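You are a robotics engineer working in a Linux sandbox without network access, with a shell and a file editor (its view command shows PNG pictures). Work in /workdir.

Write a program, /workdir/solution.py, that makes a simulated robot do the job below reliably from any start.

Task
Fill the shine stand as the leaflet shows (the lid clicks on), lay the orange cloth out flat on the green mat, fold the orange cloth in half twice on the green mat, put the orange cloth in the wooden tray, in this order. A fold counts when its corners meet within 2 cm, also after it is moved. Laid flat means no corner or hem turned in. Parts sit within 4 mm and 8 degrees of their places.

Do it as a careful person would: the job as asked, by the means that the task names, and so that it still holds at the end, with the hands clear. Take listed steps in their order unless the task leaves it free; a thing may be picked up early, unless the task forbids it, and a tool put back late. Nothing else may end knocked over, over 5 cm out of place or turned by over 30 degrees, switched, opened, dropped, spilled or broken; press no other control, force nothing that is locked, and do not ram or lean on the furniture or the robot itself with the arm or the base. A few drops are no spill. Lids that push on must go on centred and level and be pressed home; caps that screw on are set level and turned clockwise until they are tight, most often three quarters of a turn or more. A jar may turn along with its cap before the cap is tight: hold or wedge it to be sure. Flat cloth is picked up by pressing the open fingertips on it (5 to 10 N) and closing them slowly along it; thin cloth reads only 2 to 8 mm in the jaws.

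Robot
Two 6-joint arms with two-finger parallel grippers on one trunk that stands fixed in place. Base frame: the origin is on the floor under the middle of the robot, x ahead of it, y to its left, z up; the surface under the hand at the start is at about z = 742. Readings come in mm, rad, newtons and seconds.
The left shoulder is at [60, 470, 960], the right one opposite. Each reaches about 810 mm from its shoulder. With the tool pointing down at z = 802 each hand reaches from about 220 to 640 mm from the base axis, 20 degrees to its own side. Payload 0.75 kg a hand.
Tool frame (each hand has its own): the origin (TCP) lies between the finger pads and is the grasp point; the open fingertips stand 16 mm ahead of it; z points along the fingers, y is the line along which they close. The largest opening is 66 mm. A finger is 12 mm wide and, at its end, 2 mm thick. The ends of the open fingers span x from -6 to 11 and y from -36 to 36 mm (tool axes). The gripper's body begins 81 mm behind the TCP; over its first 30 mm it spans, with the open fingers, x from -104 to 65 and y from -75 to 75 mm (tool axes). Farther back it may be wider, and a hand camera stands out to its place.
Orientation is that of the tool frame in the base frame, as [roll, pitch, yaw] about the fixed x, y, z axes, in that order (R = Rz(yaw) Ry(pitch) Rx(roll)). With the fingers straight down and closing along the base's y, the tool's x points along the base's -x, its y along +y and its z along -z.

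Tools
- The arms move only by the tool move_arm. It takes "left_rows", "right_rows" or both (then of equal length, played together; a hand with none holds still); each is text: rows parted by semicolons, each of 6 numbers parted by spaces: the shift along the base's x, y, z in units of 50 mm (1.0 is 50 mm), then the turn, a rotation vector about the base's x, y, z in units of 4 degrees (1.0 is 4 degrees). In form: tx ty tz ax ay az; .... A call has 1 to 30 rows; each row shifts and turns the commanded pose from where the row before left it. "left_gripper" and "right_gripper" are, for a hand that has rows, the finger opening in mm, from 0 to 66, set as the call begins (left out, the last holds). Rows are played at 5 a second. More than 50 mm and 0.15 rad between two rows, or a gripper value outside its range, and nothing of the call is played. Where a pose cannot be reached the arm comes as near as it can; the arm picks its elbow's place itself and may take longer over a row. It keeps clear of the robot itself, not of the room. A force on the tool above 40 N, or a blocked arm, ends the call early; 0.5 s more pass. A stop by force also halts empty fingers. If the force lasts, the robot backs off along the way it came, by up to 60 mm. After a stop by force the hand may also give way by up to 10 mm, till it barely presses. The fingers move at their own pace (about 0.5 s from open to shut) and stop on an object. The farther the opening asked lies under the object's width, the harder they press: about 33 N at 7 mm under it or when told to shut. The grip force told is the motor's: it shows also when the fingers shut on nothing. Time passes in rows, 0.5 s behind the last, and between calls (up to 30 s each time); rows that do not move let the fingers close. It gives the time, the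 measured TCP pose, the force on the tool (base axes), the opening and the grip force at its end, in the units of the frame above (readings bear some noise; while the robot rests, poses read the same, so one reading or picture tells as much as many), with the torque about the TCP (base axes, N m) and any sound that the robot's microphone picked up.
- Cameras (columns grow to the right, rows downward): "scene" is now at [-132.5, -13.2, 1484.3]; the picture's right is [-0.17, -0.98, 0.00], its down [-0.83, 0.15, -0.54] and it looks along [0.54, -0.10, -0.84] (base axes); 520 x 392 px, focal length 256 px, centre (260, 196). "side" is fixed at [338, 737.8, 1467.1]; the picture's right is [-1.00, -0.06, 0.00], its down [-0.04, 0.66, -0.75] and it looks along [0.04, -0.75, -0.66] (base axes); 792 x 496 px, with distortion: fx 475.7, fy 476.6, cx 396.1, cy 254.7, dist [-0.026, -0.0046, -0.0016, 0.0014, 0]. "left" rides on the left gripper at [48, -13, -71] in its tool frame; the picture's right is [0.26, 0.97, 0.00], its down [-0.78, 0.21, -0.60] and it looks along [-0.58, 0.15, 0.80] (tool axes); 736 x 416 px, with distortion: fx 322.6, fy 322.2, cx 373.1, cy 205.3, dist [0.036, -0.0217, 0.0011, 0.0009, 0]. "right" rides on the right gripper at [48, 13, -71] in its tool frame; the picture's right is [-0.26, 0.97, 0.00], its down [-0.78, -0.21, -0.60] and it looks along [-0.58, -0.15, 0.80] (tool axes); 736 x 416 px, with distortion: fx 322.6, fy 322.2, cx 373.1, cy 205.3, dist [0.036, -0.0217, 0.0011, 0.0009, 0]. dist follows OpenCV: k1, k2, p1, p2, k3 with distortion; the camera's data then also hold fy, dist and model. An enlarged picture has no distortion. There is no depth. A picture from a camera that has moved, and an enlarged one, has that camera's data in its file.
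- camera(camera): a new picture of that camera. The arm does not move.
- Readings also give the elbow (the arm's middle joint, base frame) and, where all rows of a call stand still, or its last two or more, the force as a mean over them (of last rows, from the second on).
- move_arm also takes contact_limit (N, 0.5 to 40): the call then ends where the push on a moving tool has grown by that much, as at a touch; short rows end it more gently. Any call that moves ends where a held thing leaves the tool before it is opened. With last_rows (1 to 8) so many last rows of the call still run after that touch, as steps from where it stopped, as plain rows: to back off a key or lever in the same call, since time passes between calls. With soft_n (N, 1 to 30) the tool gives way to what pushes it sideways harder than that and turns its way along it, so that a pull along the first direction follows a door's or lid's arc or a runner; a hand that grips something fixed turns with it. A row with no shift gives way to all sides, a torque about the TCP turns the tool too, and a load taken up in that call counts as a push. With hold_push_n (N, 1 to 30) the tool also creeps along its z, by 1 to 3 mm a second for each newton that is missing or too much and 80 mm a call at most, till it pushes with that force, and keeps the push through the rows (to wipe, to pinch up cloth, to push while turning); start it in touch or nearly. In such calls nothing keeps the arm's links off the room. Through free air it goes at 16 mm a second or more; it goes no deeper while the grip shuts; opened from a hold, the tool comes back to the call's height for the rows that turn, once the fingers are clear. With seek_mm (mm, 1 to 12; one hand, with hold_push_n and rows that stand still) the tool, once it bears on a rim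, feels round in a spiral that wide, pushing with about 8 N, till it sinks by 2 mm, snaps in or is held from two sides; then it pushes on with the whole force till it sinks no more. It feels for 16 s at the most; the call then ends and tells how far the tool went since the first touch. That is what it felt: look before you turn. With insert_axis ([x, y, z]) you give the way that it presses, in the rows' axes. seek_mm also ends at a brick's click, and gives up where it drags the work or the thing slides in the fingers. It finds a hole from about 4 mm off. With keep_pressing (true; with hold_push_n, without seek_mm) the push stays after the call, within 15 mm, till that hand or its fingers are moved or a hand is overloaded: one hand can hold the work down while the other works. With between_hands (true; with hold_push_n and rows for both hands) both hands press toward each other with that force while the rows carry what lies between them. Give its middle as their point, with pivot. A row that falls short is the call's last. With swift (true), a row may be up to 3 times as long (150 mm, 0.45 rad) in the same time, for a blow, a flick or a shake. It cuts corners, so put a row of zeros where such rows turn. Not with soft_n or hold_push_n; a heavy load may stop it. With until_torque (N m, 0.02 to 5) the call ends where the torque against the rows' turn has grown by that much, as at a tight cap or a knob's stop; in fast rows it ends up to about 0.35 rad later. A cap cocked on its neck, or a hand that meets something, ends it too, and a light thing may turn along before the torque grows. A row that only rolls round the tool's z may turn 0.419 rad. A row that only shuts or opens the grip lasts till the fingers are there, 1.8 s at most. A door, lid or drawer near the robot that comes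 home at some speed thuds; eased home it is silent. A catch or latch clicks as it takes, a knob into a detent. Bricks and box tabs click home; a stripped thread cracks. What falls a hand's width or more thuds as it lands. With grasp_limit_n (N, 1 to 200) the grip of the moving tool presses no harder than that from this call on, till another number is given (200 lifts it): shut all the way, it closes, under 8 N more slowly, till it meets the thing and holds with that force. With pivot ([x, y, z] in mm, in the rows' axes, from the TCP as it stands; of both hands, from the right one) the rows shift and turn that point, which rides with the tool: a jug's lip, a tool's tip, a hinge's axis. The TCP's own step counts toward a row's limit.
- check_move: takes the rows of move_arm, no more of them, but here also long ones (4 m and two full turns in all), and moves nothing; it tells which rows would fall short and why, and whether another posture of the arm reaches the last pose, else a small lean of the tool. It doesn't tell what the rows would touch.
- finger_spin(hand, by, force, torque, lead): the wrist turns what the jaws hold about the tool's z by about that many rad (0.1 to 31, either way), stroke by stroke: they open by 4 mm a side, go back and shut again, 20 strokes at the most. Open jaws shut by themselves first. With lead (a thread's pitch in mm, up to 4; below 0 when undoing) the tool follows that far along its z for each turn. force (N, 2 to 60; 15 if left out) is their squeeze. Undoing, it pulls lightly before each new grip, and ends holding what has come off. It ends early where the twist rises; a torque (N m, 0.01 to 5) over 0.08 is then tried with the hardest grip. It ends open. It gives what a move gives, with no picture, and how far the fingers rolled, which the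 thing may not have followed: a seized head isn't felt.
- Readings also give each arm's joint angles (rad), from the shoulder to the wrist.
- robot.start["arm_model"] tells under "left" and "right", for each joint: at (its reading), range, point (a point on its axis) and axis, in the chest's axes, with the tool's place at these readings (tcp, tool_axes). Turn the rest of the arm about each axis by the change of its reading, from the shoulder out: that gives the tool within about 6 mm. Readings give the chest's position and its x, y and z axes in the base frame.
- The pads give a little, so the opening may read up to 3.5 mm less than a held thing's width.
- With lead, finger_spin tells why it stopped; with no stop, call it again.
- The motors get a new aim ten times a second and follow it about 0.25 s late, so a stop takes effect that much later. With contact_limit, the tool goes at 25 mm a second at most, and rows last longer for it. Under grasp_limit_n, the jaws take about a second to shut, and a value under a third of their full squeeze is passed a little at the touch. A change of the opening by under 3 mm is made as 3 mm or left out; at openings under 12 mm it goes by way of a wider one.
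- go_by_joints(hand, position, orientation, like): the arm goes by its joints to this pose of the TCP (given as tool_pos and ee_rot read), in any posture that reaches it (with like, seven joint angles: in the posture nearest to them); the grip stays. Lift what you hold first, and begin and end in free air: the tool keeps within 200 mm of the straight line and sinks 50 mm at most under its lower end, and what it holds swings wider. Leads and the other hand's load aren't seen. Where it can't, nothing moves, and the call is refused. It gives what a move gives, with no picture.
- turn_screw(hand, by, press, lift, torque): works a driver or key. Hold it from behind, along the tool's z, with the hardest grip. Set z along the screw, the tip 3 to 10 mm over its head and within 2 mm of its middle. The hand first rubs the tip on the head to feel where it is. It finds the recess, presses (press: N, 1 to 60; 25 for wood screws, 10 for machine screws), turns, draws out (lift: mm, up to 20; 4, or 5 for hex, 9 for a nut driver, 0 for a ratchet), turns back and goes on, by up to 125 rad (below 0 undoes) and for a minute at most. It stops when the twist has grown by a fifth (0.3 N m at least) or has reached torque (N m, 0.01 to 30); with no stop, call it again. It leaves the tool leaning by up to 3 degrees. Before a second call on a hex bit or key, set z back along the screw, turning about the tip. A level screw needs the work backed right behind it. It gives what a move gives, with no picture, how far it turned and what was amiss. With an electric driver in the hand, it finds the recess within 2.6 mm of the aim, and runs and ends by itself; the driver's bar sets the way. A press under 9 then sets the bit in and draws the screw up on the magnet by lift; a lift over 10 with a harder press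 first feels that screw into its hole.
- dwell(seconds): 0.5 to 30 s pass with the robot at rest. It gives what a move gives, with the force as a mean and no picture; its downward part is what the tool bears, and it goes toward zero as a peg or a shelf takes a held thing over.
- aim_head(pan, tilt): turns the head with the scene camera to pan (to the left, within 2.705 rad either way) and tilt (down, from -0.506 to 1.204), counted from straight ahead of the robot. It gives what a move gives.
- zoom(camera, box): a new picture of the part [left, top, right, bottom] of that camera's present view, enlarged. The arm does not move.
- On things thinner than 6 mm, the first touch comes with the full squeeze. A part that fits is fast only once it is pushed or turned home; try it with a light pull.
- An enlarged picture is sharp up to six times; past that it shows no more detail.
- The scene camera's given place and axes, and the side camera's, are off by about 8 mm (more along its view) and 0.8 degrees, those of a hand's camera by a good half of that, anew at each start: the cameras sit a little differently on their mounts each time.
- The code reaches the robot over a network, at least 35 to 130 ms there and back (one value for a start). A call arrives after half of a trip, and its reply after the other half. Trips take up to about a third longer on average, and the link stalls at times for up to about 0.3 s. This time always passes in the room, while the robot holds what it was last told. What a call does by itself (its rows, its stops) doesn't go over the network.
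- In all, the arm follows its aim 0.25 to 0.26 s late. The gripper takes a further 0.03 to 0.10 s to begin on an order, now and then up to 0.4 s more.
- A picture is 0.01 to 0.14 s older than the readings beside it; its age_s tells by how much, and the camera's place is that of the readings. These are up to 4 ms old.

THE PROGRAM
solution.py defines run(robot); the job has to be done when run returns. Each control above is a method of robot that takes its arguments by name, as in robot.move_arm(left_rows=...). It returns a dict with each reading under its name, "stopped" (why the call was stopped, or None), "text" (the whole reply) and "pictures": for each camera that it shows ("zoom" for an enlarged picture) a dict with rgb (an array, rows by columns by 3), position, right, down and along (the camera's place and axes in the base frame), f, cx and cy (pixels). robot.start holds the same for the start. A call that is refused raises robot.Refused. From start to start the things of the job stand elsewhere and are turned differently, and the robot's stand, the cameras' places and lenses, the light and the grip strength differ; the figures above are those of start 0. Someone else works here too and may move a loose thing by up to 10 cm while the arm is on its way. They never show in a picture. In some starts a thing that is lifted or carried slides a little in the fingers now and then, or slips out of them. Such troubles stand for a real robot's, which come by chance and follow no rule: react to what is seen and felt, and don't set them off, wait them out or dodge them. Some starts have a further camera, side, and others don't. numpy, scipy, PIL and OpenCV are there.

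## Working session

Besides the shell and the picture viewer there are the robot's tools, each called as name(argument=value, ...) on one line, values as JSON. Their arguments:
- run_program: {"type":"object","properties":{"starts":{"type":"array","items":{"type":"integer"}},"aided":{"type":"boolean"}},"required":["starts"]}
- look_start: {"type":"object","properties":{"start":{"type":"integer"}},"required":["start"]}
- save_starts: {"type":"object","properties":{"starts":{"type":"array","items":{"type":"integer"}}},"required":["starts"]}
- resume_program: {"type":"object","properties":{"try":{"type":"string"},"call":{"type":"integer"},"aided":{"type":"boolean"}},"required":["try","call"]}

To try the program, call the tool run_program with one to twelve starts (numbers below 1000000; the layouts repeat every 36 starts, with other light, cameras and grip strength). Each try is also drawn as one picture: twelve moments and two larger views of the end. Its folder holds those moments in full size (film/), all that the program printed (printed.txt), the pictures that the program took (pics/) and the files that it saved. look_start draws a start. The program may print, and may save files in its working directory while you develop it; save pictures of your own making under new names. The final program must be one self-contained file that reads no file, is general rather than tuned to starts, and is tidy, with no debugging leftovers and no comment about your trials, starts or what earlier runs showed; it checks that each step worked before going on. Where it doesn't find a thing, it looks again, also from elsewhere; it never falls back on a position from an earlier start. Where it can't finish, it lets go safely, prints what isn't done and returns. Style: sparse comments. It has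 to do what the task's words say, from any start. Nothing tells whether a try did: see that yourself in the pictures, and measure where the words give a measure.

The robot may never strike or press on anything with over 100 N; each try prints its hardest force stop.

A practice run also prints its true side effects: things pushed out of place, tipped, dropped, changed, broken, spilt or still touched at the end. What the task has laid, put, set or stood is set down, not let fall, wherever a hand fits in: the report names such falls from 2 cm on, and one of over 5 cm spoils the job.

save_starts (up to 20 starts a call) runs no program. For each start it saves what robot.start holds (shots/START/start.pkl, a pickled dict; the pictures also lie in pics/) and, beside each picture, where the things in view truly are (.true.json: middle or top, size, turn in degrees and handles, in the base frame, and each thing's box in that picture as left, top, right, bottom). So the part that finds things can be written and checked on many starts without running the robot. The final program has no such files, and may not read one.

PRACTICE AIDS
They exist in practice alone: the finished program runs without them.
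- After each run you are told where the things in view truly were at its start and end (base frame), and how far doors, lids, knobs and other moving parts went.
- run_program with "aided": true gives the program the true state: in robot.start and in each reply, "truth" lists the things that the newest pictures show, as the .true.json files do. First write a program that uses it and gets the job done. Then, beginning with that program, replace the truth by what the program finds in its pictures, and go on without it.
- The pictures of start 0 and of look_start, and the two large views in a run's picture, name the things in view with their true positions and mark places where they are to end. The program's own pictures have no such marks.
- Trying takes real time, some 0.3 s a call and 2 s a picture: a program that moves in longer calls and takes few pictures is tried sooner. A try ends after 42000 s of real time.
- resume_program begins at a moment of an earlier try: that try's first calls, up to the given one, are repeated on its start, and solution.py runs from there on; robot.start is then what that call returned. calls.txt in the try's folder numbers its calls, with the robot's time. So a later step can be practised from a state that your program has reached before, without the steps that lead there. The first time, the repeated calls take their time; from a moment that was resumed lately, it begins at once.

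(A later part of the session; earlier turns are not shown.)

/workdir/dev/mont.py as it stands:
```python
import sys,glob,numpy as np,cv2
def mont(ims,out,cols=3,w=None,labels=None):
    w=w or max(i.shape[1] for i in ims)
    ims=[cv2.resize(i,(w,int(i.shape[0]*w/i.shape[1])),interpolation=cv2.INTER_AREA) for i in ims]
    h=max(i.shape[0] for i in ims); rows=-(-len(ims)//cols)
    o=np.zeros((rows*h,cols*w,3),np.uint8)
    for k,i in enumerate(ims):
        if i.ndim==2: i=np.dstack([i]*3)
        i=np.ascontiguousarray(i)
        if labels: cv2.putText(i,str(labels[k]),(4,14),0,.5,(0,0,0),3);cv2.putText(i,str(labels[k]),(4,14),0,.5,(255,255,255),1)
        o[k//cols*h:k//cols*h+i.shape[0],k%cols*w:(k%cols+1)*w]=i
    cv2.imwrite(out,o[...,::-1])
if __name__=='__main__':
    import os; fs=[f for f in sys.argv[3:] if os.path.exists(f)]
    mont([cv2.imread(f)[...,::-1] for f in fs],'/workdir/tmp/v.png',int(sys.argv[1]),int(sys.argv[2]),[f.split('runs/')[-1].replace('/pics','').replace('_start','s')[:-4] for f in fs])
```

run_program(starts=[837,838,839,841,842,843,844,845,846,847,848,849])

```text
start 837: the program ran to its end; ended at 222 s after 162 calls; force stops 0; side effects: none; picture: runs/107_start837/film.png
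truly, at the start (base frame, mm): small wax tin middle [344.0, 170.0, 754.0], turned -172.0 degrees; white lotion bottle middle [506.0, 380.0, 775.0], turned -176.0 degrees; red shine brush middle [409.0, 196.0, 755.0], turned -93.0 degrees; dauber middle [405.0, 330.0, 797.0], turned -90.0 degrees; blue tin lid middle [342.0, 270.0, 745.0], turned 82.0 degrees; orange cloth middle [488.0, -37.0, 753.0], its own corners [[560.0, 77.0, 744.0], [645.0, -59.0, 743.0], [465.0, -181.0, 743.0], [301.0, 25.0, 743.0]], 52% lying open; green mat top [495.0, -100.0, 742.0], turned -90.0 degrees; wooden tray top [465.0, -450.0, 745.0], turned -90.0 degrees; steel shank middle [355.0, 450.0, 762.0], turned 0.0 degrees
truly, at the end (base frame, mm): small wax tin middle [495.0, 275.0, 762.0], turned -173.0 degrees; white lotion bottle middle [496.0, 181.0, 783.0], turned 169.0 degrees; red shine brush middle [556.0, 250.0, 763.0], turned -90.0 degrees; dauber middle [550.0, 165.0, 818.0], turned -107.0 degrees; blue tin lid middle [495.0, 275.0, 774.0], turned 52.0 degrees; orange cloth middle [488.0, -37.0, 753.0], its own corners [[560.0, 77.0, 744.0], [645.0, -59.0, 743.0], [465.0, -181.0, 743.0], [301.0, 25.0, 743.0]], 52% lying open; green mat top [495.0, -100.0, 742.0], turned -90.0 degrees; wooden tray top [465.0, -450.0, 745.0], turned -90.0 degrees; steel shank middle [355.0, 450.0, 762.0], turned 0.0 degrees; pale heel lift middle [355.0, 541.0, 763.0], turned -90.0 degrees; dark heel lift middle [355.0, 636.0, 763.0], turned -90.0 degrees; cork filler middle [460.0, 450.0, 762.0], turned 0.0 degrees; dark heel lift middle [460.0, 541.0, 763.0], turned -90.0 degrees; wooden tray middle [465.0, -450.0, 753.0], turned -90.0 degrees; pale heel lift middle [460.0, 636.0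, 763.0], turned -90.0 degrees; steel toe plate middle [566.0, 538.0, 761.0], turned -90.0 degrees
Stopped: the dauber was not found. Not done: fill the shine stand; lay the cloth flat and fold it twice; put the cloth in the tray.

start 838: the program ran to its end; ended at 457 s after 289 calls; force stops 0; side effects: none; picture: runs/107_start838/film.png
truly, at the start (base frame, mm): small wax tin middle [313.0, 166.0, 754.0], turned 143.0 degrees; white lotion bottle middle [367.0, 383.0, 775.0], turned 167.0 degrees; red shine brush middle [405.0, 229.0, 755.0], turned -80.0 degrees; dauber middle [405.0, 330.0, 797.0], turned -90.0 degrees; blue tin lid middle [320.0, 289.0, 745.0], turned -137.0 degrees; orange cloth middle [512.0, -77.0, 753.0], its own corners [[587.0, 33.0, 743.0], [668.0, -104.0, 743.0], [482.0, -224.0, 743.0], [328.0, -10.0, 745.0]], 52% lying open; green mat top [495.0, -100.0, 742.0], turned -90.0 degrees; wooden tray top [465.0, -450.0, 745.0], turned -90.0 degrees; steel shank middle [355.0, 450.0, 762.0], turned 0.0 degrees; cork filler middle [460.0, 450.0, 762.0], turned 0.0 degrees
truly, at the end (base frame, mm): small wax tin middle [495.0, 276.0, 762.0], turned 158.0 degrees; white lotion bottle middle [495.0, 181.0, 783.0], turned 167.0 degrees; red shine brush middle [556.0, 251.0, 763.0], turned -90.0 degrees; dauber middle [556.0, 159.0, 801.0], turned -90.0 degrees; blue tin lid middle [495.0, 276.0, 774.0], turned -153.0 degrees; orange cloth middle [464.0, -444.0, 750.0], its own corners [[557.0, -376.0, 749.0], [549.0, -375.0, 746.0], [549.0, -373.0, 748.0], [545.0, -389.0, 750.0]], 26% lying open; green mat top [495.0, -100.0, 742.0], turned -90.0 degrees; wooden tray top [465.0, -450.0, 745.0], turned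 -90.0 degrees; steel shank middle [355.0, 450.0, 762.0], turned 0.0 degrees; pale heel lift middle [355.0, 541.0, 763.0], turned -90.0 degrees; dark heel lift middle [355.0, 636.0, 763.0], turned -90.0 degrees; cork filler middle [460.0, 450.0, 762.0], turned 0.0 degrees; dark heel lift middle [460.0, 541.0, 763.0], turned -90.0 degrees; wooden tray middle [465.0, -450.0, 753.0], turned -90.0 degrees; pale heel lift middle [460.0, 636.0, 763.0], turned -90.0 degrees; steel toe plate middle [566.0, 538.0, 761.0], turned -90.0 degrees
The job is done.

start 839: the program ran to its end; ended at 447 s after 297 calls; force stops 0; side effects: none; picture: runs/107_start839/film.png
truly, at the start (base frame, mm): small wax tin middle [325.0, 147.0, 754.0], turned -152.0 degrees; white lotion bottle middle [306.0, 364.0, 775.0], turned -131.0 degrees; red shine brush middle [414.0, 207.0, 755.0], turned -83.0 degrees; dauber middle [405.0, 330.0, 797.0], turned -90.0 degrees; blue tin lid middle [334.0, 255.0, 745.0], turned 135.0 degrees; orange cloth middle [540.0, -94.0, 752.0], its own corners [[645.0, -12.0, 744.0], [682.0, -166.0, 743.0], [461.0, -225.0, 743.0], [384.0, 28.0, 743.0]], 53% lying open; green mat top [495.0, -100.0, 742.0], turned -90.0 degrees; wooden tray top [465.0, -450.0, 745.0], turned -90.0 degrees; steel shank middle [355.0, 450.0, 762.0], turned 0.0 degrees; cork filler middle [460.0, 450.0, 762.0], turned 0.0 degrees; pale heel lift middle [355.0, 541.0, 763.0], turned -90.0 degrees; wooden tray middle [465.0, -450.0, 753.0], turned -90.0 degrees; dark heel lift middle [460.0, 541.0, 763.0], turned -90.0 degrees
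truly, at the end (base frame, mm): small wax tin middle [495.0, 276.0, 762.0], turned -137.0 degrees; white lotion bottle middle [495.0, 180.0, 783.0], turned -131.0 degrees; red shine brush middle [555.0, 251.0, 763.0], turned -90.0 degrees; dauber middle [555.0, 159.0, 801.0], turned -90.0 degrees; blue tin lid middle [495.0, 276.0, 774.0], turned 150.0 degrees; orange cloth middle [463.0, -443.0, 750.0], its own corners [[555.0, -375.0, 753.0], [550.0, -376.0, 746.0], [553.0, -377.0, 747.0], [541.0, -377.0, 750.0]], 25% lying open; green mat top [495.0, -100.0, 742.0], turned -90.0 degrees; wooden tray top [465.0, -450.0, 745.0], turned -90.0 degrees; steel shank middle [355.0, 450.0, 762.0], turned 0.0 degrees; pale heel lift middle [355.0, 541.0, 763.0], turned -90.0 degrees; cork filler middle [460.0, 450.0, 762.0], turned 0.0 degrees; dark heel lift middle [355.0, 636.0, 763.0], turned -90.0 degrees; dark heel lift middle [460.0, 541.0, 763.0], turned -90.0 degrees; wooden tray middle [465.0, -450.0, 753.0], turned -90.0 degrees; pale heel lift middle [460.0, 636.0, 763.0], turned -90.0 degrees; steel toe plate middle [566.0, 538.0, 761.0], turned -90.0 degrees
The job is done.

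start 841: the program ran to its end; ended at 464 s after 305 calls; force stops 0; side effects: none; picture: runs/107_start841/film.png
truly, at the start (base frame, mm): small wax tin middle [331.0, 129.0, 754.0], turned -23.0 degrees; white lotion bottle middle [351.0, 288.0, 775.0], turned -96.0 degrees; red shine brush middle [439.0, 118.0, 755.0], turned 20.0 degrees; dauber middle [455.0, 280.0, 797.0], turned -90.0 degrees; blue tin lid middle [340.0, 217.0, 745.0], turned -145.0 degrees; orange cloth middle [578.0, -201.0, 753.0], its own corners [[678.0, -114.0, 744.0], [723.0, -265.0, 743.0], [512.0, -332.0, 743.0], [418.0, -89.0, 743.0]], 52% lying open; green mat top [545.0, -150.0, 742.0], turned -90.0 degrees; wooden tray top [515.0, -500.0, 745.0], turned -90.0 degrees; steel shank middle [405.0, 400.0, 762.0], turned 0.0 degrees; cork filler middle [510.0, 400.0, 762.0], turned 0.0 degrees; pale heel lift middle [405.0, 491.0, 763.0], turned -90.0 degrees
truly, at the end (base frame, mm): small wax tin middle [546.0, 225.0, 762.0], turned -6.0 degrees; white lotion bottle middle [545.0, 130.0, 783.0], turned -96.0 degrees; red shine brush middle [606.0, 200.0, 763.0], turned -90.0 degrees; dauber middle [606.0, 109.0, 801.0], turned -90.0 degrees; blue tin lid middle [546.0, 225.0, 774.0], turned 142.0 degrees; orange cloth middle [510.0, -497.0, 750.0], its own corners [[604.0, -429.0, 749.0], [595.0, -428.0, 746.0], [596.0, -428.0, 748.0], [596.0, -440.0, 749.0]], 26% lying open; green mat top [545.0, -150.0, 742.0], turned -90.0 degrees; wooden tray top [515.0, -500.0, 745.0], turned -90.0 degrees; pale heel lift middle [405.0, 491.0, 763.0], turned -90.0 degrees; steel shank middle [405.0, 400.0, 762.0], turned 0.0 degrees; dark heel lift middle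 [405.0, 586.0, 763.0], turned -90.0 degrees; dark heel lift middle [510.0, 491.0, 763.0], turned -90.0 degrees; cork filler middle [510.0, 400.0, 762.0], turned 0.0 degrees; wooden tray middle [515.0, -500.0, 753.0], turned -90.0 degrees; pale heel lift middle [510.0, 586.0, 763.0], turned -90.0 degrees; steel toe plate middle [616.0, 488.0, 761.0], turned -90.0 degrees
The job is done.

start 842: the program ran to its end; ended at 458 s after 300 calls; force stops 0; side effects: none; picture: runs/107_start842/film.png
truly, at the start (base frame, mm): small wax tin middle [255.0, 252.0, 754.0], turned 127.0 degrees; white lotion bottle middle [319.0, 380.0, 775.0], turned 158.0 degrees; red shine brush middle [340.0, 201.0, 755.0], turned -108.0 degrees; dauber middle [355.0, 330.0, 797.0], turned -90.0 degrees; blue tin lid middle [245.0, 359.0, 745.0], turned -142.0 degrees; orange cloth middle [499.0, -142.0, 753.0], its own corners [[602.0, -55.0, 744.0], [644.0, -208.0, 743.0], [432.0, -277.0, 743.0], [331.0, -29.0, 743.0]], 53% lying open; green mat top [445.0, -100.0, 742.0], turned -90.0 degrees; wooden tray top [415.0, -450.0, 745.0], turned -90.0 degrees; cork filler middle [410.0, 450.0, 762.0], turned 0.0 degrees; steel shank middle [305.0, 450.0, 762.0], turned 0.0 degrees; dark heel lift middle [410.0, 541.0, 763.0], turned -90.0 degrees; pale heel lift middle [305.0, 541.0, 763.0], turned -90.0 degrees; steel toe plate middle [516.0, 538.0, 761.0], turned -90.0 degrees; pale heel lift middle [410.0, 636.0, 763.0], turned -90.0 degrees; dark heel lift middle [305.0, 636.0, 763.0], turned -90.0 degrees; ribbed top piece middle [515.0, 636.0, 763.0], turned -90.0 degrees
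truly, at the end (base frame, mm): small wax tin middle [445.0, 276.0, 762.0], turned 127.0 degrees; white lotion bottle middle [445.0, 181.0, 783.0], turned 172.0 degrees; red shine brush middle [505.0, 251.0, 763.0], turned -90.0 degrees; dauber middle [505.0, 160.0, 801.0], turned -91.0 degrees; blue tin lid middle [445.0, 276.0, 774.0], turned -171.0 degrees; orange cloth middle [412.0, -453.0, 750.0], its own corners [[507.0, -384.0, 751.0], [496.0, -384.0, 746.0], [498.0, -385.0, 747.0], [494.0, -390.0, 749.0]], 25% lying open; green mat top [445.0, -100.0, 742.0], turned -90.0 degrees; wooden tray top [415.0, -450.0, 745.0], turned -90.0 degrees; steel shank middle [305.0, 450.0, 762.0], turned 0.0 degrees; pale heel lift middle [305.0, 541.0, 763.0], turned -90.0 degrees; cork filler middle [410.0, 450.0, 762.0], turned 0.0 degrees; dark heel lift middle [410.0, 541.0, 763.0], turned -90.0 degrees; dark heel lift middle [305.0, 636.0, 763.0], turned -90.0 degrees; wooden tray middle [415.0, -450.0, 753.0], turned -90.0 degrees; pale heel lift middle [410.0, 636.0, 763.0], turned -90.0 degrees; steel toe plate middle [516.0, 538.0, 761.0], turned -90.0 degrees
The job is done.

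start 843: the program ran to its end; ended at 454 s after 304 calls; force stops 0; side effects: none; picture: runs/107_start843/film.png
truly, at the start (base frame, mm): small wax tin middle [305.0, 127.0, 754.0], turned -74.0 degrees; white lotion bottle middle [270.0, 372.0, 775.0], turned -58.0 degrees; red shine brush middle [381.0, 187.0, 755.0], turned 92.0 degrees; dauber middle [405.0, 280.0, 797.0], turned -90.0 degrees; blue tin lid middle [257.0, 281.0, 745.0], turned 35.0 degrees; orange cloth middle [462.0, -176.0, 753.0], its own corners [[552.0, -78.0, 743.0], [613.0, -224.0, 743.0], [409.0, -318.0, 743.0], [289.0, -78.0, 743.0]], 53% lying open; green mat top [495.0, -150.0, 742.0], turned -90.0 degrees; wooden tray top [465.0, -500.0, 745.0], turned -90.0 degrees; steel shank middle [355.0, 400.0, 762.0], turned 0.0 degrees; cork filler middle [460.0, 400.0, 762.0], turned 0.0 degrees; wooden tray middle [465.0, -500.0, 753.0], turned -90.0 degrees; pale heel lift middle [355.0, 491.0, 763.0], turned -90.0 degrees
truly, at the end (base frame, mm): small wax tin middle [495.0, 226.0, 762.0], turned -44.0 degrees; white lotion bottle middle [495.0, 131.0, 783.0], turned -73.0 degrees; red shine brush middle [557.0, 199.0, 763.0], turned 90.0 degrees; dauber middle [556.0, 109.0, 801.0], turned -90.0 degrees; blue tin lid middle [495.0, 226.0, 774.0], turned -25.0 degrees; orange cloth middle [462.0, -491.0, 750.0], its own corners [[557.0, -421.0, 750.0], [545.0, -420.0, 746.0], [545.0, -422.0, 748.0], [545.0, -425.0, 749.0]], 25% lying open; green mat top [495.0, -150.0, 742.0], turned -90.0 degrees; wooden tray top [465.0, -500.0, 745.0], turned -90.0 degrees; pale heel lift middle [355.0, 491.0, 763.0], turned -90.0 degrees; steel shank middle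 [355.0, 400.0, 762.0], turned 0.0 degrees; dark heel lift middle [355.0, 586.0, 763.0], turned -90.0 degrees; dark heel lift middle [460.0, 491.0, 763.0], turned -90.0 degrees; cork filler middle [460.0, 400.0, 762.0], turned 0.0 degrees; wooden tray middle [465.0, -500.0, 753.0], turned -90.0 degrees; pale heel lift middle [460.0, 586.0, 763.0], turned -90.0 degrees; steel toe plate middle [566.0, 488.0, 761.0], turned -90.0 degrees
The job is done.

start 844: the program ran to its end; ended at 512 s after 333 calls; force stops 0; side effects: none; picture: runs/107_start844/film.png
truly, at the start (base frame, mm): small wax tin middle [370.0, 123.0, 754.0], turned -35.0 degrees; white lotion bottle middle [333.0, 210.0, 775.0], turned 98.0 degrees; red shine brush middle [458.0, 164.0, 755.0], turned -83.0 degrees; dauber middle [455.0, 280.0, 797.0], turned -90.0 degrees; blue tin lid middle [340.0, 331.0, 745.0], turned -174.0 degrees; orange cloth middle [585.0, -178.0, 753.0], its own corners [[694.0, -101.0, 744.0], [722.0, -257.0, 743.0], [508.0, -303.0, 743.0], [433.0, -51.0, 743.0]], 52% lying open; green mat top [545.0, -150.0, 742.0], turned -90.0 degrees; wooden tray top [515.0, -500.0, 745.0], turned -90.0 degrees; steel shank middle [405.0, 400.0, 762.0], turned 0.0 degrees; cork filler middle [510.0, 400.0, 762.0], turned 0.0 degrees; pale heel lift middle [405.0, 491.0, 763.0], turned -90.0 degrees; dark heel lift middle [510.0, 491.0, 763.0], turned -90.0 degrees; steel toe plate middle [616.0, 488.0, 761.0], turned -90.0 degrees
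truly, at the end (base frame, mm): small wax tin middle [545.0, 226.0, 762.0], turned -38.0 degrees; white lotion bottle middle [545.0, 131.0, 783.0], turned 112.0 degrees; red shine brush middle [605.0, 201.0, 763.0], turned -90.0 degrees; dauber middle [607.0, 109.0, 801.0], turned -96.0 degrees; blue tin lid middle [545.0, 226.0, 774.0], turned 141.0 degrees; orange cloth middle [511.0, -495.0, 750.0], its own corners [[601.0, -422.0, 752.0], [597.0, -426.0, 746.0], [599.0, -428.0, 747.0], [588.0, -426.0, 750.0]], 25% lying open; green mat top [545.0, -150.0, 742.0], turned -90.0 degrees; wooden tray top [515.0, -500.0, 745.0], turned -90.0 degrees; pale heel lift middle [405.0, 491.0, 763.0], turned -90.0 degrees; steel shank middle [405.0, 400.0, 762.0], turned 0.0 degrees; dark heel lift middle [405.0, 586.0, 763.0], turned -90.0 degrees; dark heel lift middle [510.0, 491.0, 763.0], turned -90.0 degrees; cork filler middle [510.0, 400.0, 762.0], turned 0.0 degrees; wooden tray middle [515.0, -500.0, 753.0], turned -90.0 degrees; pale heel lift middle [510.0, 586.0, 763.0], turned -90.0 degrees; steel toe plate middle [616.0, 488.0, 761.0], turned -90.0 degrees
The job is done.

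start 845: the program ran to its end; ended at 460 s after 302 calls; force stops 0; side effects: none; picture: runs/107_start845/film.png
truly, at the start (base frame, mm): small wax tin middle [301.0, 134.0, 756.0], turned 109.0 degrees; white lotion bottle middle [296.0, 389.0, 775.0], turned -10.0 degrees; red shine brush middle [397.0, 216.0, 755.0], turned 93.0 degrees; dauber middle [405.0, 330.0, 797.0], turned -90.0 degrees; blue tin lid middle [315.0, 254.0, 745.0], turned 102.0 degrees; orange cloth middle [494.0, -130.0, 753.0], its own corners [[604.0, -54.0, 744.0], [631.0, -209.0, 743.0], [413.0, -253.0, 743.0], [347.0, 1.0, 743.0]], 52% lying open; green mat top [495.0, -100.0, 742.0], turned -90.0 degrees; wooden tray top [465.0, -450.0, 745.0], turned -90.0 degrees; steel shank middle [355.0, 450.0, 762.0], turned 0.0 degrees; cork filler middle [460.0, 450.0, 762.0], turned 0.0 degrees
truly, at the end (base frame, mm): small wax tin middle [495.0, 275.0, 762.0], turned 140.0 degrees; white lotion bottle middle [495.0, 181.0, 783.0], turned -24.0 degrees; red shine brush middle [555.0, 251.0, 763.0], turned 90.0 degrees; dauber middle [556.0, 158.0, 801.0], turned -105.0 degrees; blue tin lid middle [495.0, 275.0, 774.0], turned 117.0 degrees; orange cloth middle [463.0, -440.0, 750.0], its own corners [[553.0, -367.0, 751.0], [546.0, -369.0, 746.0], [549.0, -371.0, 747.0], [541.0, -375.0, 749.0]], 26% lying open; green mat top [495.0, -100.0, 742.0], turned -90.0 degrees; wooden tray top [465.0, -450.0, 745.0], turned -90.0 degrees; steel shank middle [355.0, 450.0, 762.0], turned 0.0 degrees; pale heel lift middle [355.0, 541.0, 763.0], turned -90.0 degrees; cork filler middle [460.0, 450.0, 762.0], turned 0.0 degrees; dark heel lift middle [460.0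, 541.0, 763.0], turned -90.0 degrees; dark heel lift middle [355.0, 636.0, 763.0], turned -90.0 degrees; wooden tray middle [465.0, -450.0, 753.0], turned -90.0 degrees; pale heel lift middle [460.0, 636.0, 763.0], turned -90.0 degrees; steel toe plate middle [566.0, 538.0, 761.0], turned -90.0 degrees
The job is done.

start 846: the program ran to its end; ended at 522 s after 330 calls; force stops 0; side effects: none; picture: runs/107_start846/film.png
truly, at the start (base frame, mm): small wax tin middle [309.0, 128.0, 755.0], turned -52.0 degrees; white lotion bottle middle [378.0, 377.0, 775.0], turned -4.0 degrees; red shine brush middle [442.0, 221.0, 755.0], turned -62.0 degrees; dauber middle [455.0, 330.0, 797.0], turned -90.0 degrees; blue tin lid middle [343.0, 266.0, 745.0], turned 143.0 degrees; orange cloth middle [569.0, -108.0, 753.0], its own corners [[666.0, -17.0, 744.0], [716.0, -166.0, 743.0], [504.0, -244.0, 743.0], [402.0, -2.0, 743.0]], 52% lying open; green mat top [545.0, -100.0, 742.0], turned -90.0 degrees; wooden tray top [515.0, -450.0, 745.0], turned -90.0 degrees; steel shank middle [405.0, 450.0, 762.0], turned 0.0 degrees
truly, at the end (base frame, mm): small wax tin middle [545.0, 276.0, 762.0], turned -36.0 degrees; white lotion bottle middle [545.0, 181.0, 783.0], turned -21.0 degrees; red shine brush middle [606.0, 249.0, 763.0], turned -90.0 degrees; dauber middle [607.0, 160.0, 801.0], turned -110.0 degrees; blue tin lid middle [545.0, 276.0, 774.0], turned 158.0 degrees; orange cloth middle [513.0, -437.0, 750.0], its own corners [[606.0, -366.0, 752.0], [598.0, -370.0, 746.0], [603.0, -371.0, 747.0], [593.0, -370.0, 750.0]], 26% lying open; green mat top [545.0, -100.0, 742.0], turned -90.0 degrees; wooden tray top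 [515.0, -450.0, 745.0], turned -90.0 degrees; steel shank middle [405.0, 450.0, 762.0], turned 0.0 degrees; pale heel lift middle [405.0, 541.0, 763.0], turned -90.0 degrees; dark heel lift middle [405.0, 636.0, 763.0], turned -90.0 degrees; cork filler middle [510.0, 450.0, 762.0], turned 0.0 degrees; dark heel lift middle [510.0, 541.0, 763.0], turned -90.0 degrees; wooden tray middle [515.0, -450.0, 753.0], turned -90.0 degrees; pale heel lift middle [510.0, 636.0, 763.0], turned -90.0 degrees; steel toe plate middle [616.0, 539.0, 761.0], turned -90.0 degrees
The job is done.

start 847: the program ran to its end; ended at 453 s after 301 calls; force stops 0; side effects: none; picture: runs/107_start847/film.png
truly, at the start (base frame, mm): small wax tin middle [318.0, 199.0, 754.0], turned -134.0 degrees; white lotion bottle middle [292.0, 369.0, 775.0], turned 141.0 degrees; red shine brush middle [412.0, 227.0, 755.0], turned -85.0 degrees; dauber middle [405.0, 330.0, 797.0], turned -90.0 degrees; blue tin lid middle [334.0, 298.0, 745.0], turned -5.0 degrees; orange cloth middle [504.0, -101.0, 753.0], its own corners [[609.0, -20.0, 744.0], [644.0, -175.0, 743.0], [426.0, -231.0, 743.0], [354.0, 23.0, 743.0]], 52% lying open; green mat top [495.0, -100.0, 742.0], turned -90.0 degrees; wooden tray top [465.0, -450.0, 745.0], turned -90.0 degrees; steel shank middle [355.0, 450.0, 762.0], turned 0.0 degrees; cork filler middle [460.0, 450.0, 762.0], turned 0.0 degrees; pale heel lift middle [355.0, 541.0, 763.0], turned -90.0 degrees; dark heel lift middle [460.0, 541.0, 763.0], turned -90.0 degrees; wooden tray middle [465.0, -450.0, 753.0], turned -90.0 degrees
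truly, at the end (base frame, mm): small wax tin middle [495.0, 276.0, 762.0], turned -102.0 degrees; white lotion bottle middle [495.0, 181.0, 783.0], turned 126.0 degrees; red shine brush middle [557.0, 251.0, 763.0], turned -90.0 degrees; dauber middle [555.0, 160.0, 801.0], turned -104.0 degrees; blue tin lid middle [495.0, 276.0, 774.0], turned 86.0 degrees; orange cloth middle [458.0, -444.0, 750.0], its own corners [[542.0, -365.0, 751.0], [535.0, -367.0, 746.0], [537.0, -364.0, 747.0], [534.0, -372.0, 749.0]], 26% lying open; green mat top [495.0, -100.0, 742.0], turned -90.0 degrees; wooden tray top [465.0, -450.0, 745.0], turned -90.0 degrees; steel shank middle [355.0, 450.0, 762.0], turned 0.0 degrees; pale heel lift middle [355.0, 541.0, 763.0], turned -90.0 degrees; cork filler middle [460.0, 450.0, 762.0], turned 0.0 degrees; dark heel lift middle [460.0, 541.0, 763.0], turned -90.0 degrees; dark heel lift middle [355.0, 636.0, 763.0], turned -90.0 degrees; wooden tray middle [465.0, -450.0, 753.0], turned -90.0 degrees; pale heel lift middle [460.0, 636.0, 763.0], turned -90.0 degrees; steel toe plate middle [566.0, 538.0, 761.0], turned -90.0 degrees
The job is done.

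start 848: the program ran to its end; ended at 485 s after 318 calls; force stops 0; side effects: none; picture: runs/107_start848/film.png
truly, at the start (base frame, mm): small wax tin middle [304.0, 150.0, 754.0], turned -66.0 degrees; white lotion bottle middle [517.0, 357.0, 775.0], turned -117.0 degrees; red shine brush middle [428.0, 188.0, 755.0], turned 83.0 degrees; dauber middle [405.0, 330.0, 797.0], turned -90.0 degrees; blue tin lid middle [327.0, 354.0, 745.0], turned 105.0 degrees; orange cloth middle [508.0, -118.0, 753.0], its own corners [[602.0, -26.0, 744.0], [654.0, -175.0, 743.0], [445.0, -255.0, 743.0], [343.0, -8.0, 743.0]], 53% lying open; green mat top [495.0, -100.0, 742.0], turned -90.0 degrees; wooden tray top [465.0, -450.0, 745.0], turned -90.0 degrees; steel shank middle [355.0, 450.0, 762.0], turned 0.0 degrees; cork filler middle [460.0, 450.0, 762.0], turned 0.0 degrees; pale heel lift middle [355.0, 541.0, 763.0], turned -90.0 degrees; dark heel lift middle [460.0, 541.0, 763.0], turned -90.0 degrees
truly, at the end (base frame, mm): small wax tin middle [497.0, 274.0, 762.0], turned -67.0 degrees; white lotion bottle middle [495.0, 181.0, 783.0], turned -131.0 degrees; red shine brush middle [555.0, 251.0, 763.0], turned 90.0 degrees; dauber middle [554.0, 160.0, 801.0], turned -94.0 degrees; blue tin lid middle [497.0, 274.0, 774.0], turned -131.0 degrees; orange cloth middle [463.0, -446.0, 750.0], its own corners [[554.0, -375.0, 754.0], [546.0, -378.0, 746.0], [549.0, -379.0, 747.0], [544.0, -382.0, 751.0]], 26% lying open; green mat top [495.0, -100.0, 742.0], turned -90.0 degrees; wooden tray top [465.0, -450.0, 745.0], turned -90.0 degrees; steel shank middle [355.0, 450.0, 762.0], turned 0.0 degrees; pale heel lift middle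 [355.0, 541.0, 763.0], turned -90.0 degrees; cork filler middle [460.0, 450.0, 762.0], turned 0.0 degrees; dark heel lift middle [355.0, 636.0, 763.0], turned -90.0 degrees; dark heel lift middle [460.0, 541.0, 763.0], turned -90.0 degrees; wooden tray middle [465.0, -450.0, 753.0], turned -90.0 degrees; pale heel lift middle [460.0, 636.0, 763.0], turned -90.0 degrees; steel toe plate middle [566.0, 538.0, 761.0], turned -90.0 degrees
The job is done.

start 849: the program ran to its end; ended at 454 s after 306 calls; force stops 0; side effects: none; picture: runs/107_start849/film.png
truly, at the start (base frame, mm): small wax tin middle [263.0, 262.0, 754.0], turned -178.0 degrees; white lotion bottle middle [270.0, 358.0, 775.0], turned 65.0 degrees; red shine brush middle [311.0, 144.0, 756.0], turned -54.0 degrees; dauber middle [355.0, 330.0, 797.0], turned -90.0 degrees; blue tin lid middle [341.0, 248.0, 745.0], turned 174.0 degrees; orange cloth middle [474.0, -114.0, 753.0], its own corners [[588.0, -46.0, 744.0], [605.0, -202.0, 743.0], [386.0, -232.0, 743.0], [335.0, 23.0, 743.0]], 52% lying open; green mat top [445.0, -100.0, 742.0], turned -90.0 degrees; wooden tray top [415.0, -450.0, 745.0], turned -90.0 degrees; cork filler middle [410.0, 450.0, 762.0], turned 0.0 degrees; steel shank middle [305.0, 450.0, 762.0], turned 0.0 degrees; dark heel lift middle [410.0, 541.0, 763.0], turned -90.0 degrees; pale heel lift middle [305.0, 541.0, 763.0], turned -90.0 degrees; steel toe plate middle [516.0, 538.0, 761.0], turned -90.0 degrees
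truly, at the end (base frame, mm): small wax tin middle [446.0, 276.0, 762.0], turned -163.0 degrees; white lotion bottle middle [445.0, 181.0, 783.0], turned 49.0 degrees; red shine brush middle [506.0, 250.0, 763.0], turned -90.0 degrees; dauber middle [506.0, 159.0, 801.0], turned -92.0 degrees; blue tin lid middle [446.0, 276.0, 774.0], turned -155.0 degrees; orange cloth middle [412.0, -442.0, 750.0], its own corners [[503.0, -376.0, 752.0], [495.0, -366.0, 746.0], [498.0, -367.0, 747.0], [491.0, -379.0, 750.0]], 26% lying open; green mat top [445.0, -100.0, 742.0], turned -90.0 degrees; wooden tray top [415.0, -450.0, 745.0], turned -90.0 degrees; steel shank middle [305.0, 450.0, 762.0], turned 0.0 degrees; pale heel lift middle [305.0, 541.0, 763.0], turned -90.0 degrees; cork filler middle [410.0, 450.0, 762.0], turned 0.0 degrees; wooden tray middle [415.0, -450.0, 753.0], turned -90.0 degrees; dark heel lift middle [410.0, 541.0, 763.0], turned -90.0 degrees; dark heel lift middle [305.0, 636.0, 763.0], turned -90.0 degrees; pale heel lift middle [410.0, 636.0, 763.0], turned -90.0 degrees; steel toe plate middle [516.0, 538.0, 761.0], turned -90.0 degrees
The job is done.
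```

```bash
cd /workdir; tail -42 runs/107_start837/calls.txt | tr '\n' ';'; echo; ls runs/107_start837/pics/*.png | tail -18 | xargs -n1 basename | tr '\n' ' '; python3 dev/mont.py 4 480 $(ls runs/107_start837/pics/*.png | tail -16)
```

```text
121 164.9 s move_arm;122 165.9 s move_arm;123 167.3 s move_arm;124 168.9 s move_arm;125 169.9 s move_arm;126 170.7 s move_arm;127 172.9 s move_arm;128 173.0 s camera;129 176.1 s move_arm;130 176.2 s zoom;131 176.3 s zoom;132 181.0 s move_arm;133 181.1 s camera;134 182.4 s move_arm;135 184.1 s move_arm;136 185.3 s move_arm;137 187.1 s move_arm;138 190.8 s move_arm;139 190.9 s camera;140 191.1 s zoom;141 192.4 s move_arm;142 193.4 s move_arm;143 194.3 s move_arm;144 195.2 s go_by_joints;145 197.2 s move_arm;146 197.3 s camera;147 200.5 s move_arm;148 200.6 s zoom;149 200.7 s zoom;150 203.6 s move_arm;151 203.7 s camera;152 205.9 s move_arm;153 208.2 s move_arm;154 208.3 s camera;155 209.9 s move_arm;156 212.6 s move_arm;157 212.7 s camera;158 214.8 s move_arm;159 218.0 s move_arm;160 218.1 s camera;161 220.7 s move_arm;162 221.6 s move_arm;
128_zoom.png 129_zoom.png 132_left.png 141_left.png 142_zoom.png 151_left.png 153_zoom.png 154_zoom.png 156_left.png 163_left.png 164_zoom.png 171_left.png 173_zoom.png 174_zoom.png 177_left.png 180_left.png 183_left.png 187_left.png 
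```

View /workdir/tmp/v.png

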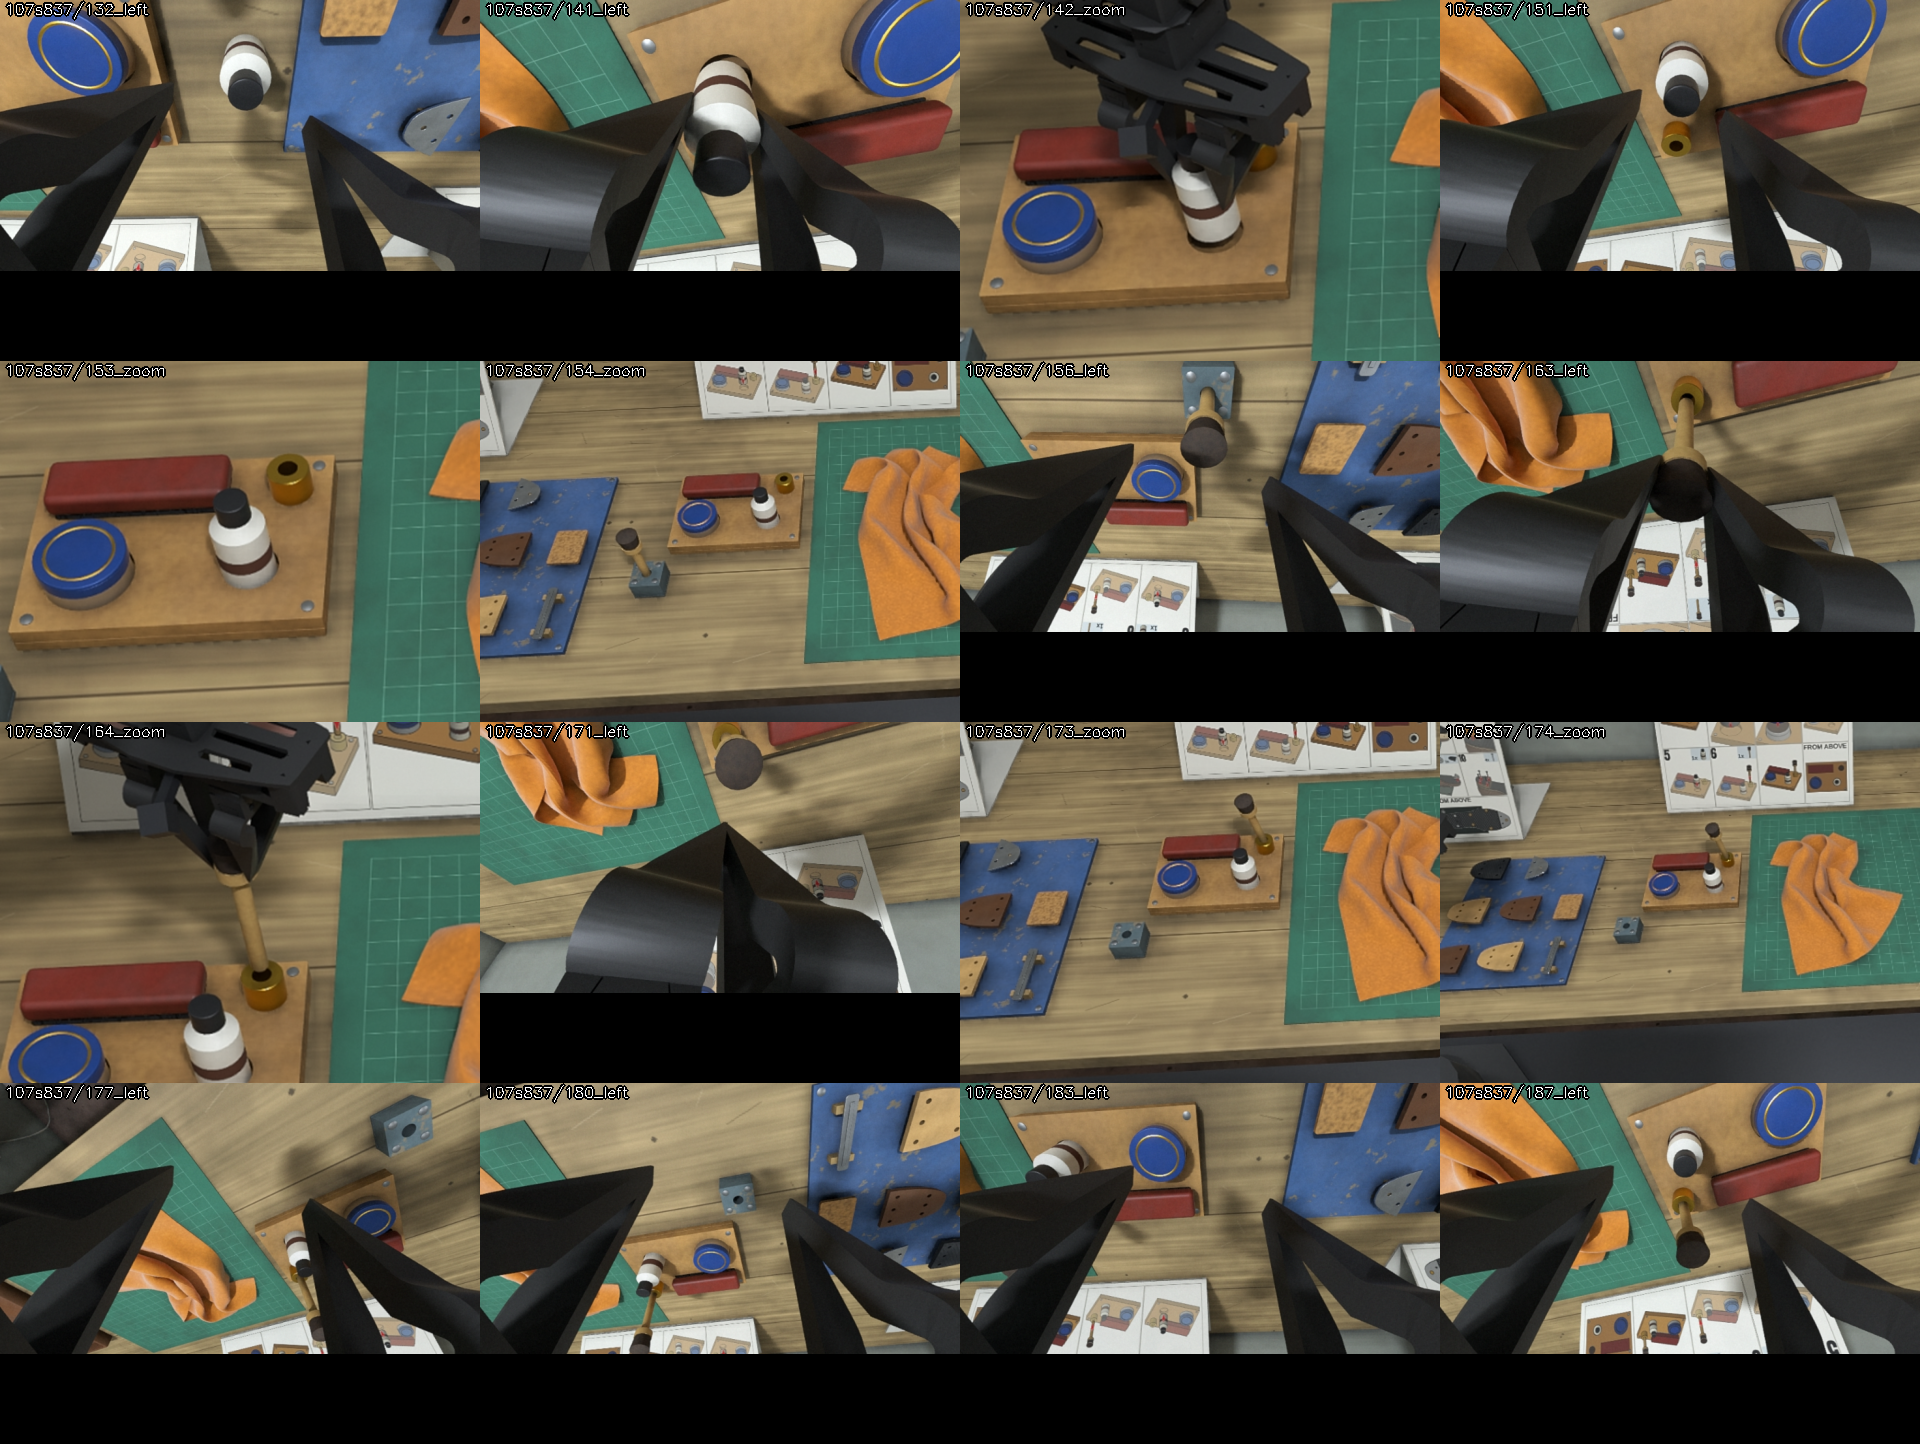

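```bash
cd /workdir && cmp solution.py dev/solution_106.py && wc -l solution.py src/*.py && ls runs | tail -30
```

```text
  2127 solution.py
   228 src/calib.py
    56 src/clear.py
   567 src/cloth.py
   203 src/clothvis.py
   530 src/core.py
   147 src/devlib.py
   354 src/fill.py
    36 src/main.py
    44 src/pair.py
   190 src/things.py
  4482 total
104_start752
104_start768
104_start781
104_start788
105_start720
105_start768
106_start828
106_start829
106_start830
106_start831
106_start832
106_start833
106_start834
106_start835
106_start836
106_start840
106_start853
106_start860
107_start837
107_start838
107_start839
107_start841
107_start842
107_start843
107_start844
107_start845
107_start846
107_start847
107_start848
107_start849
```

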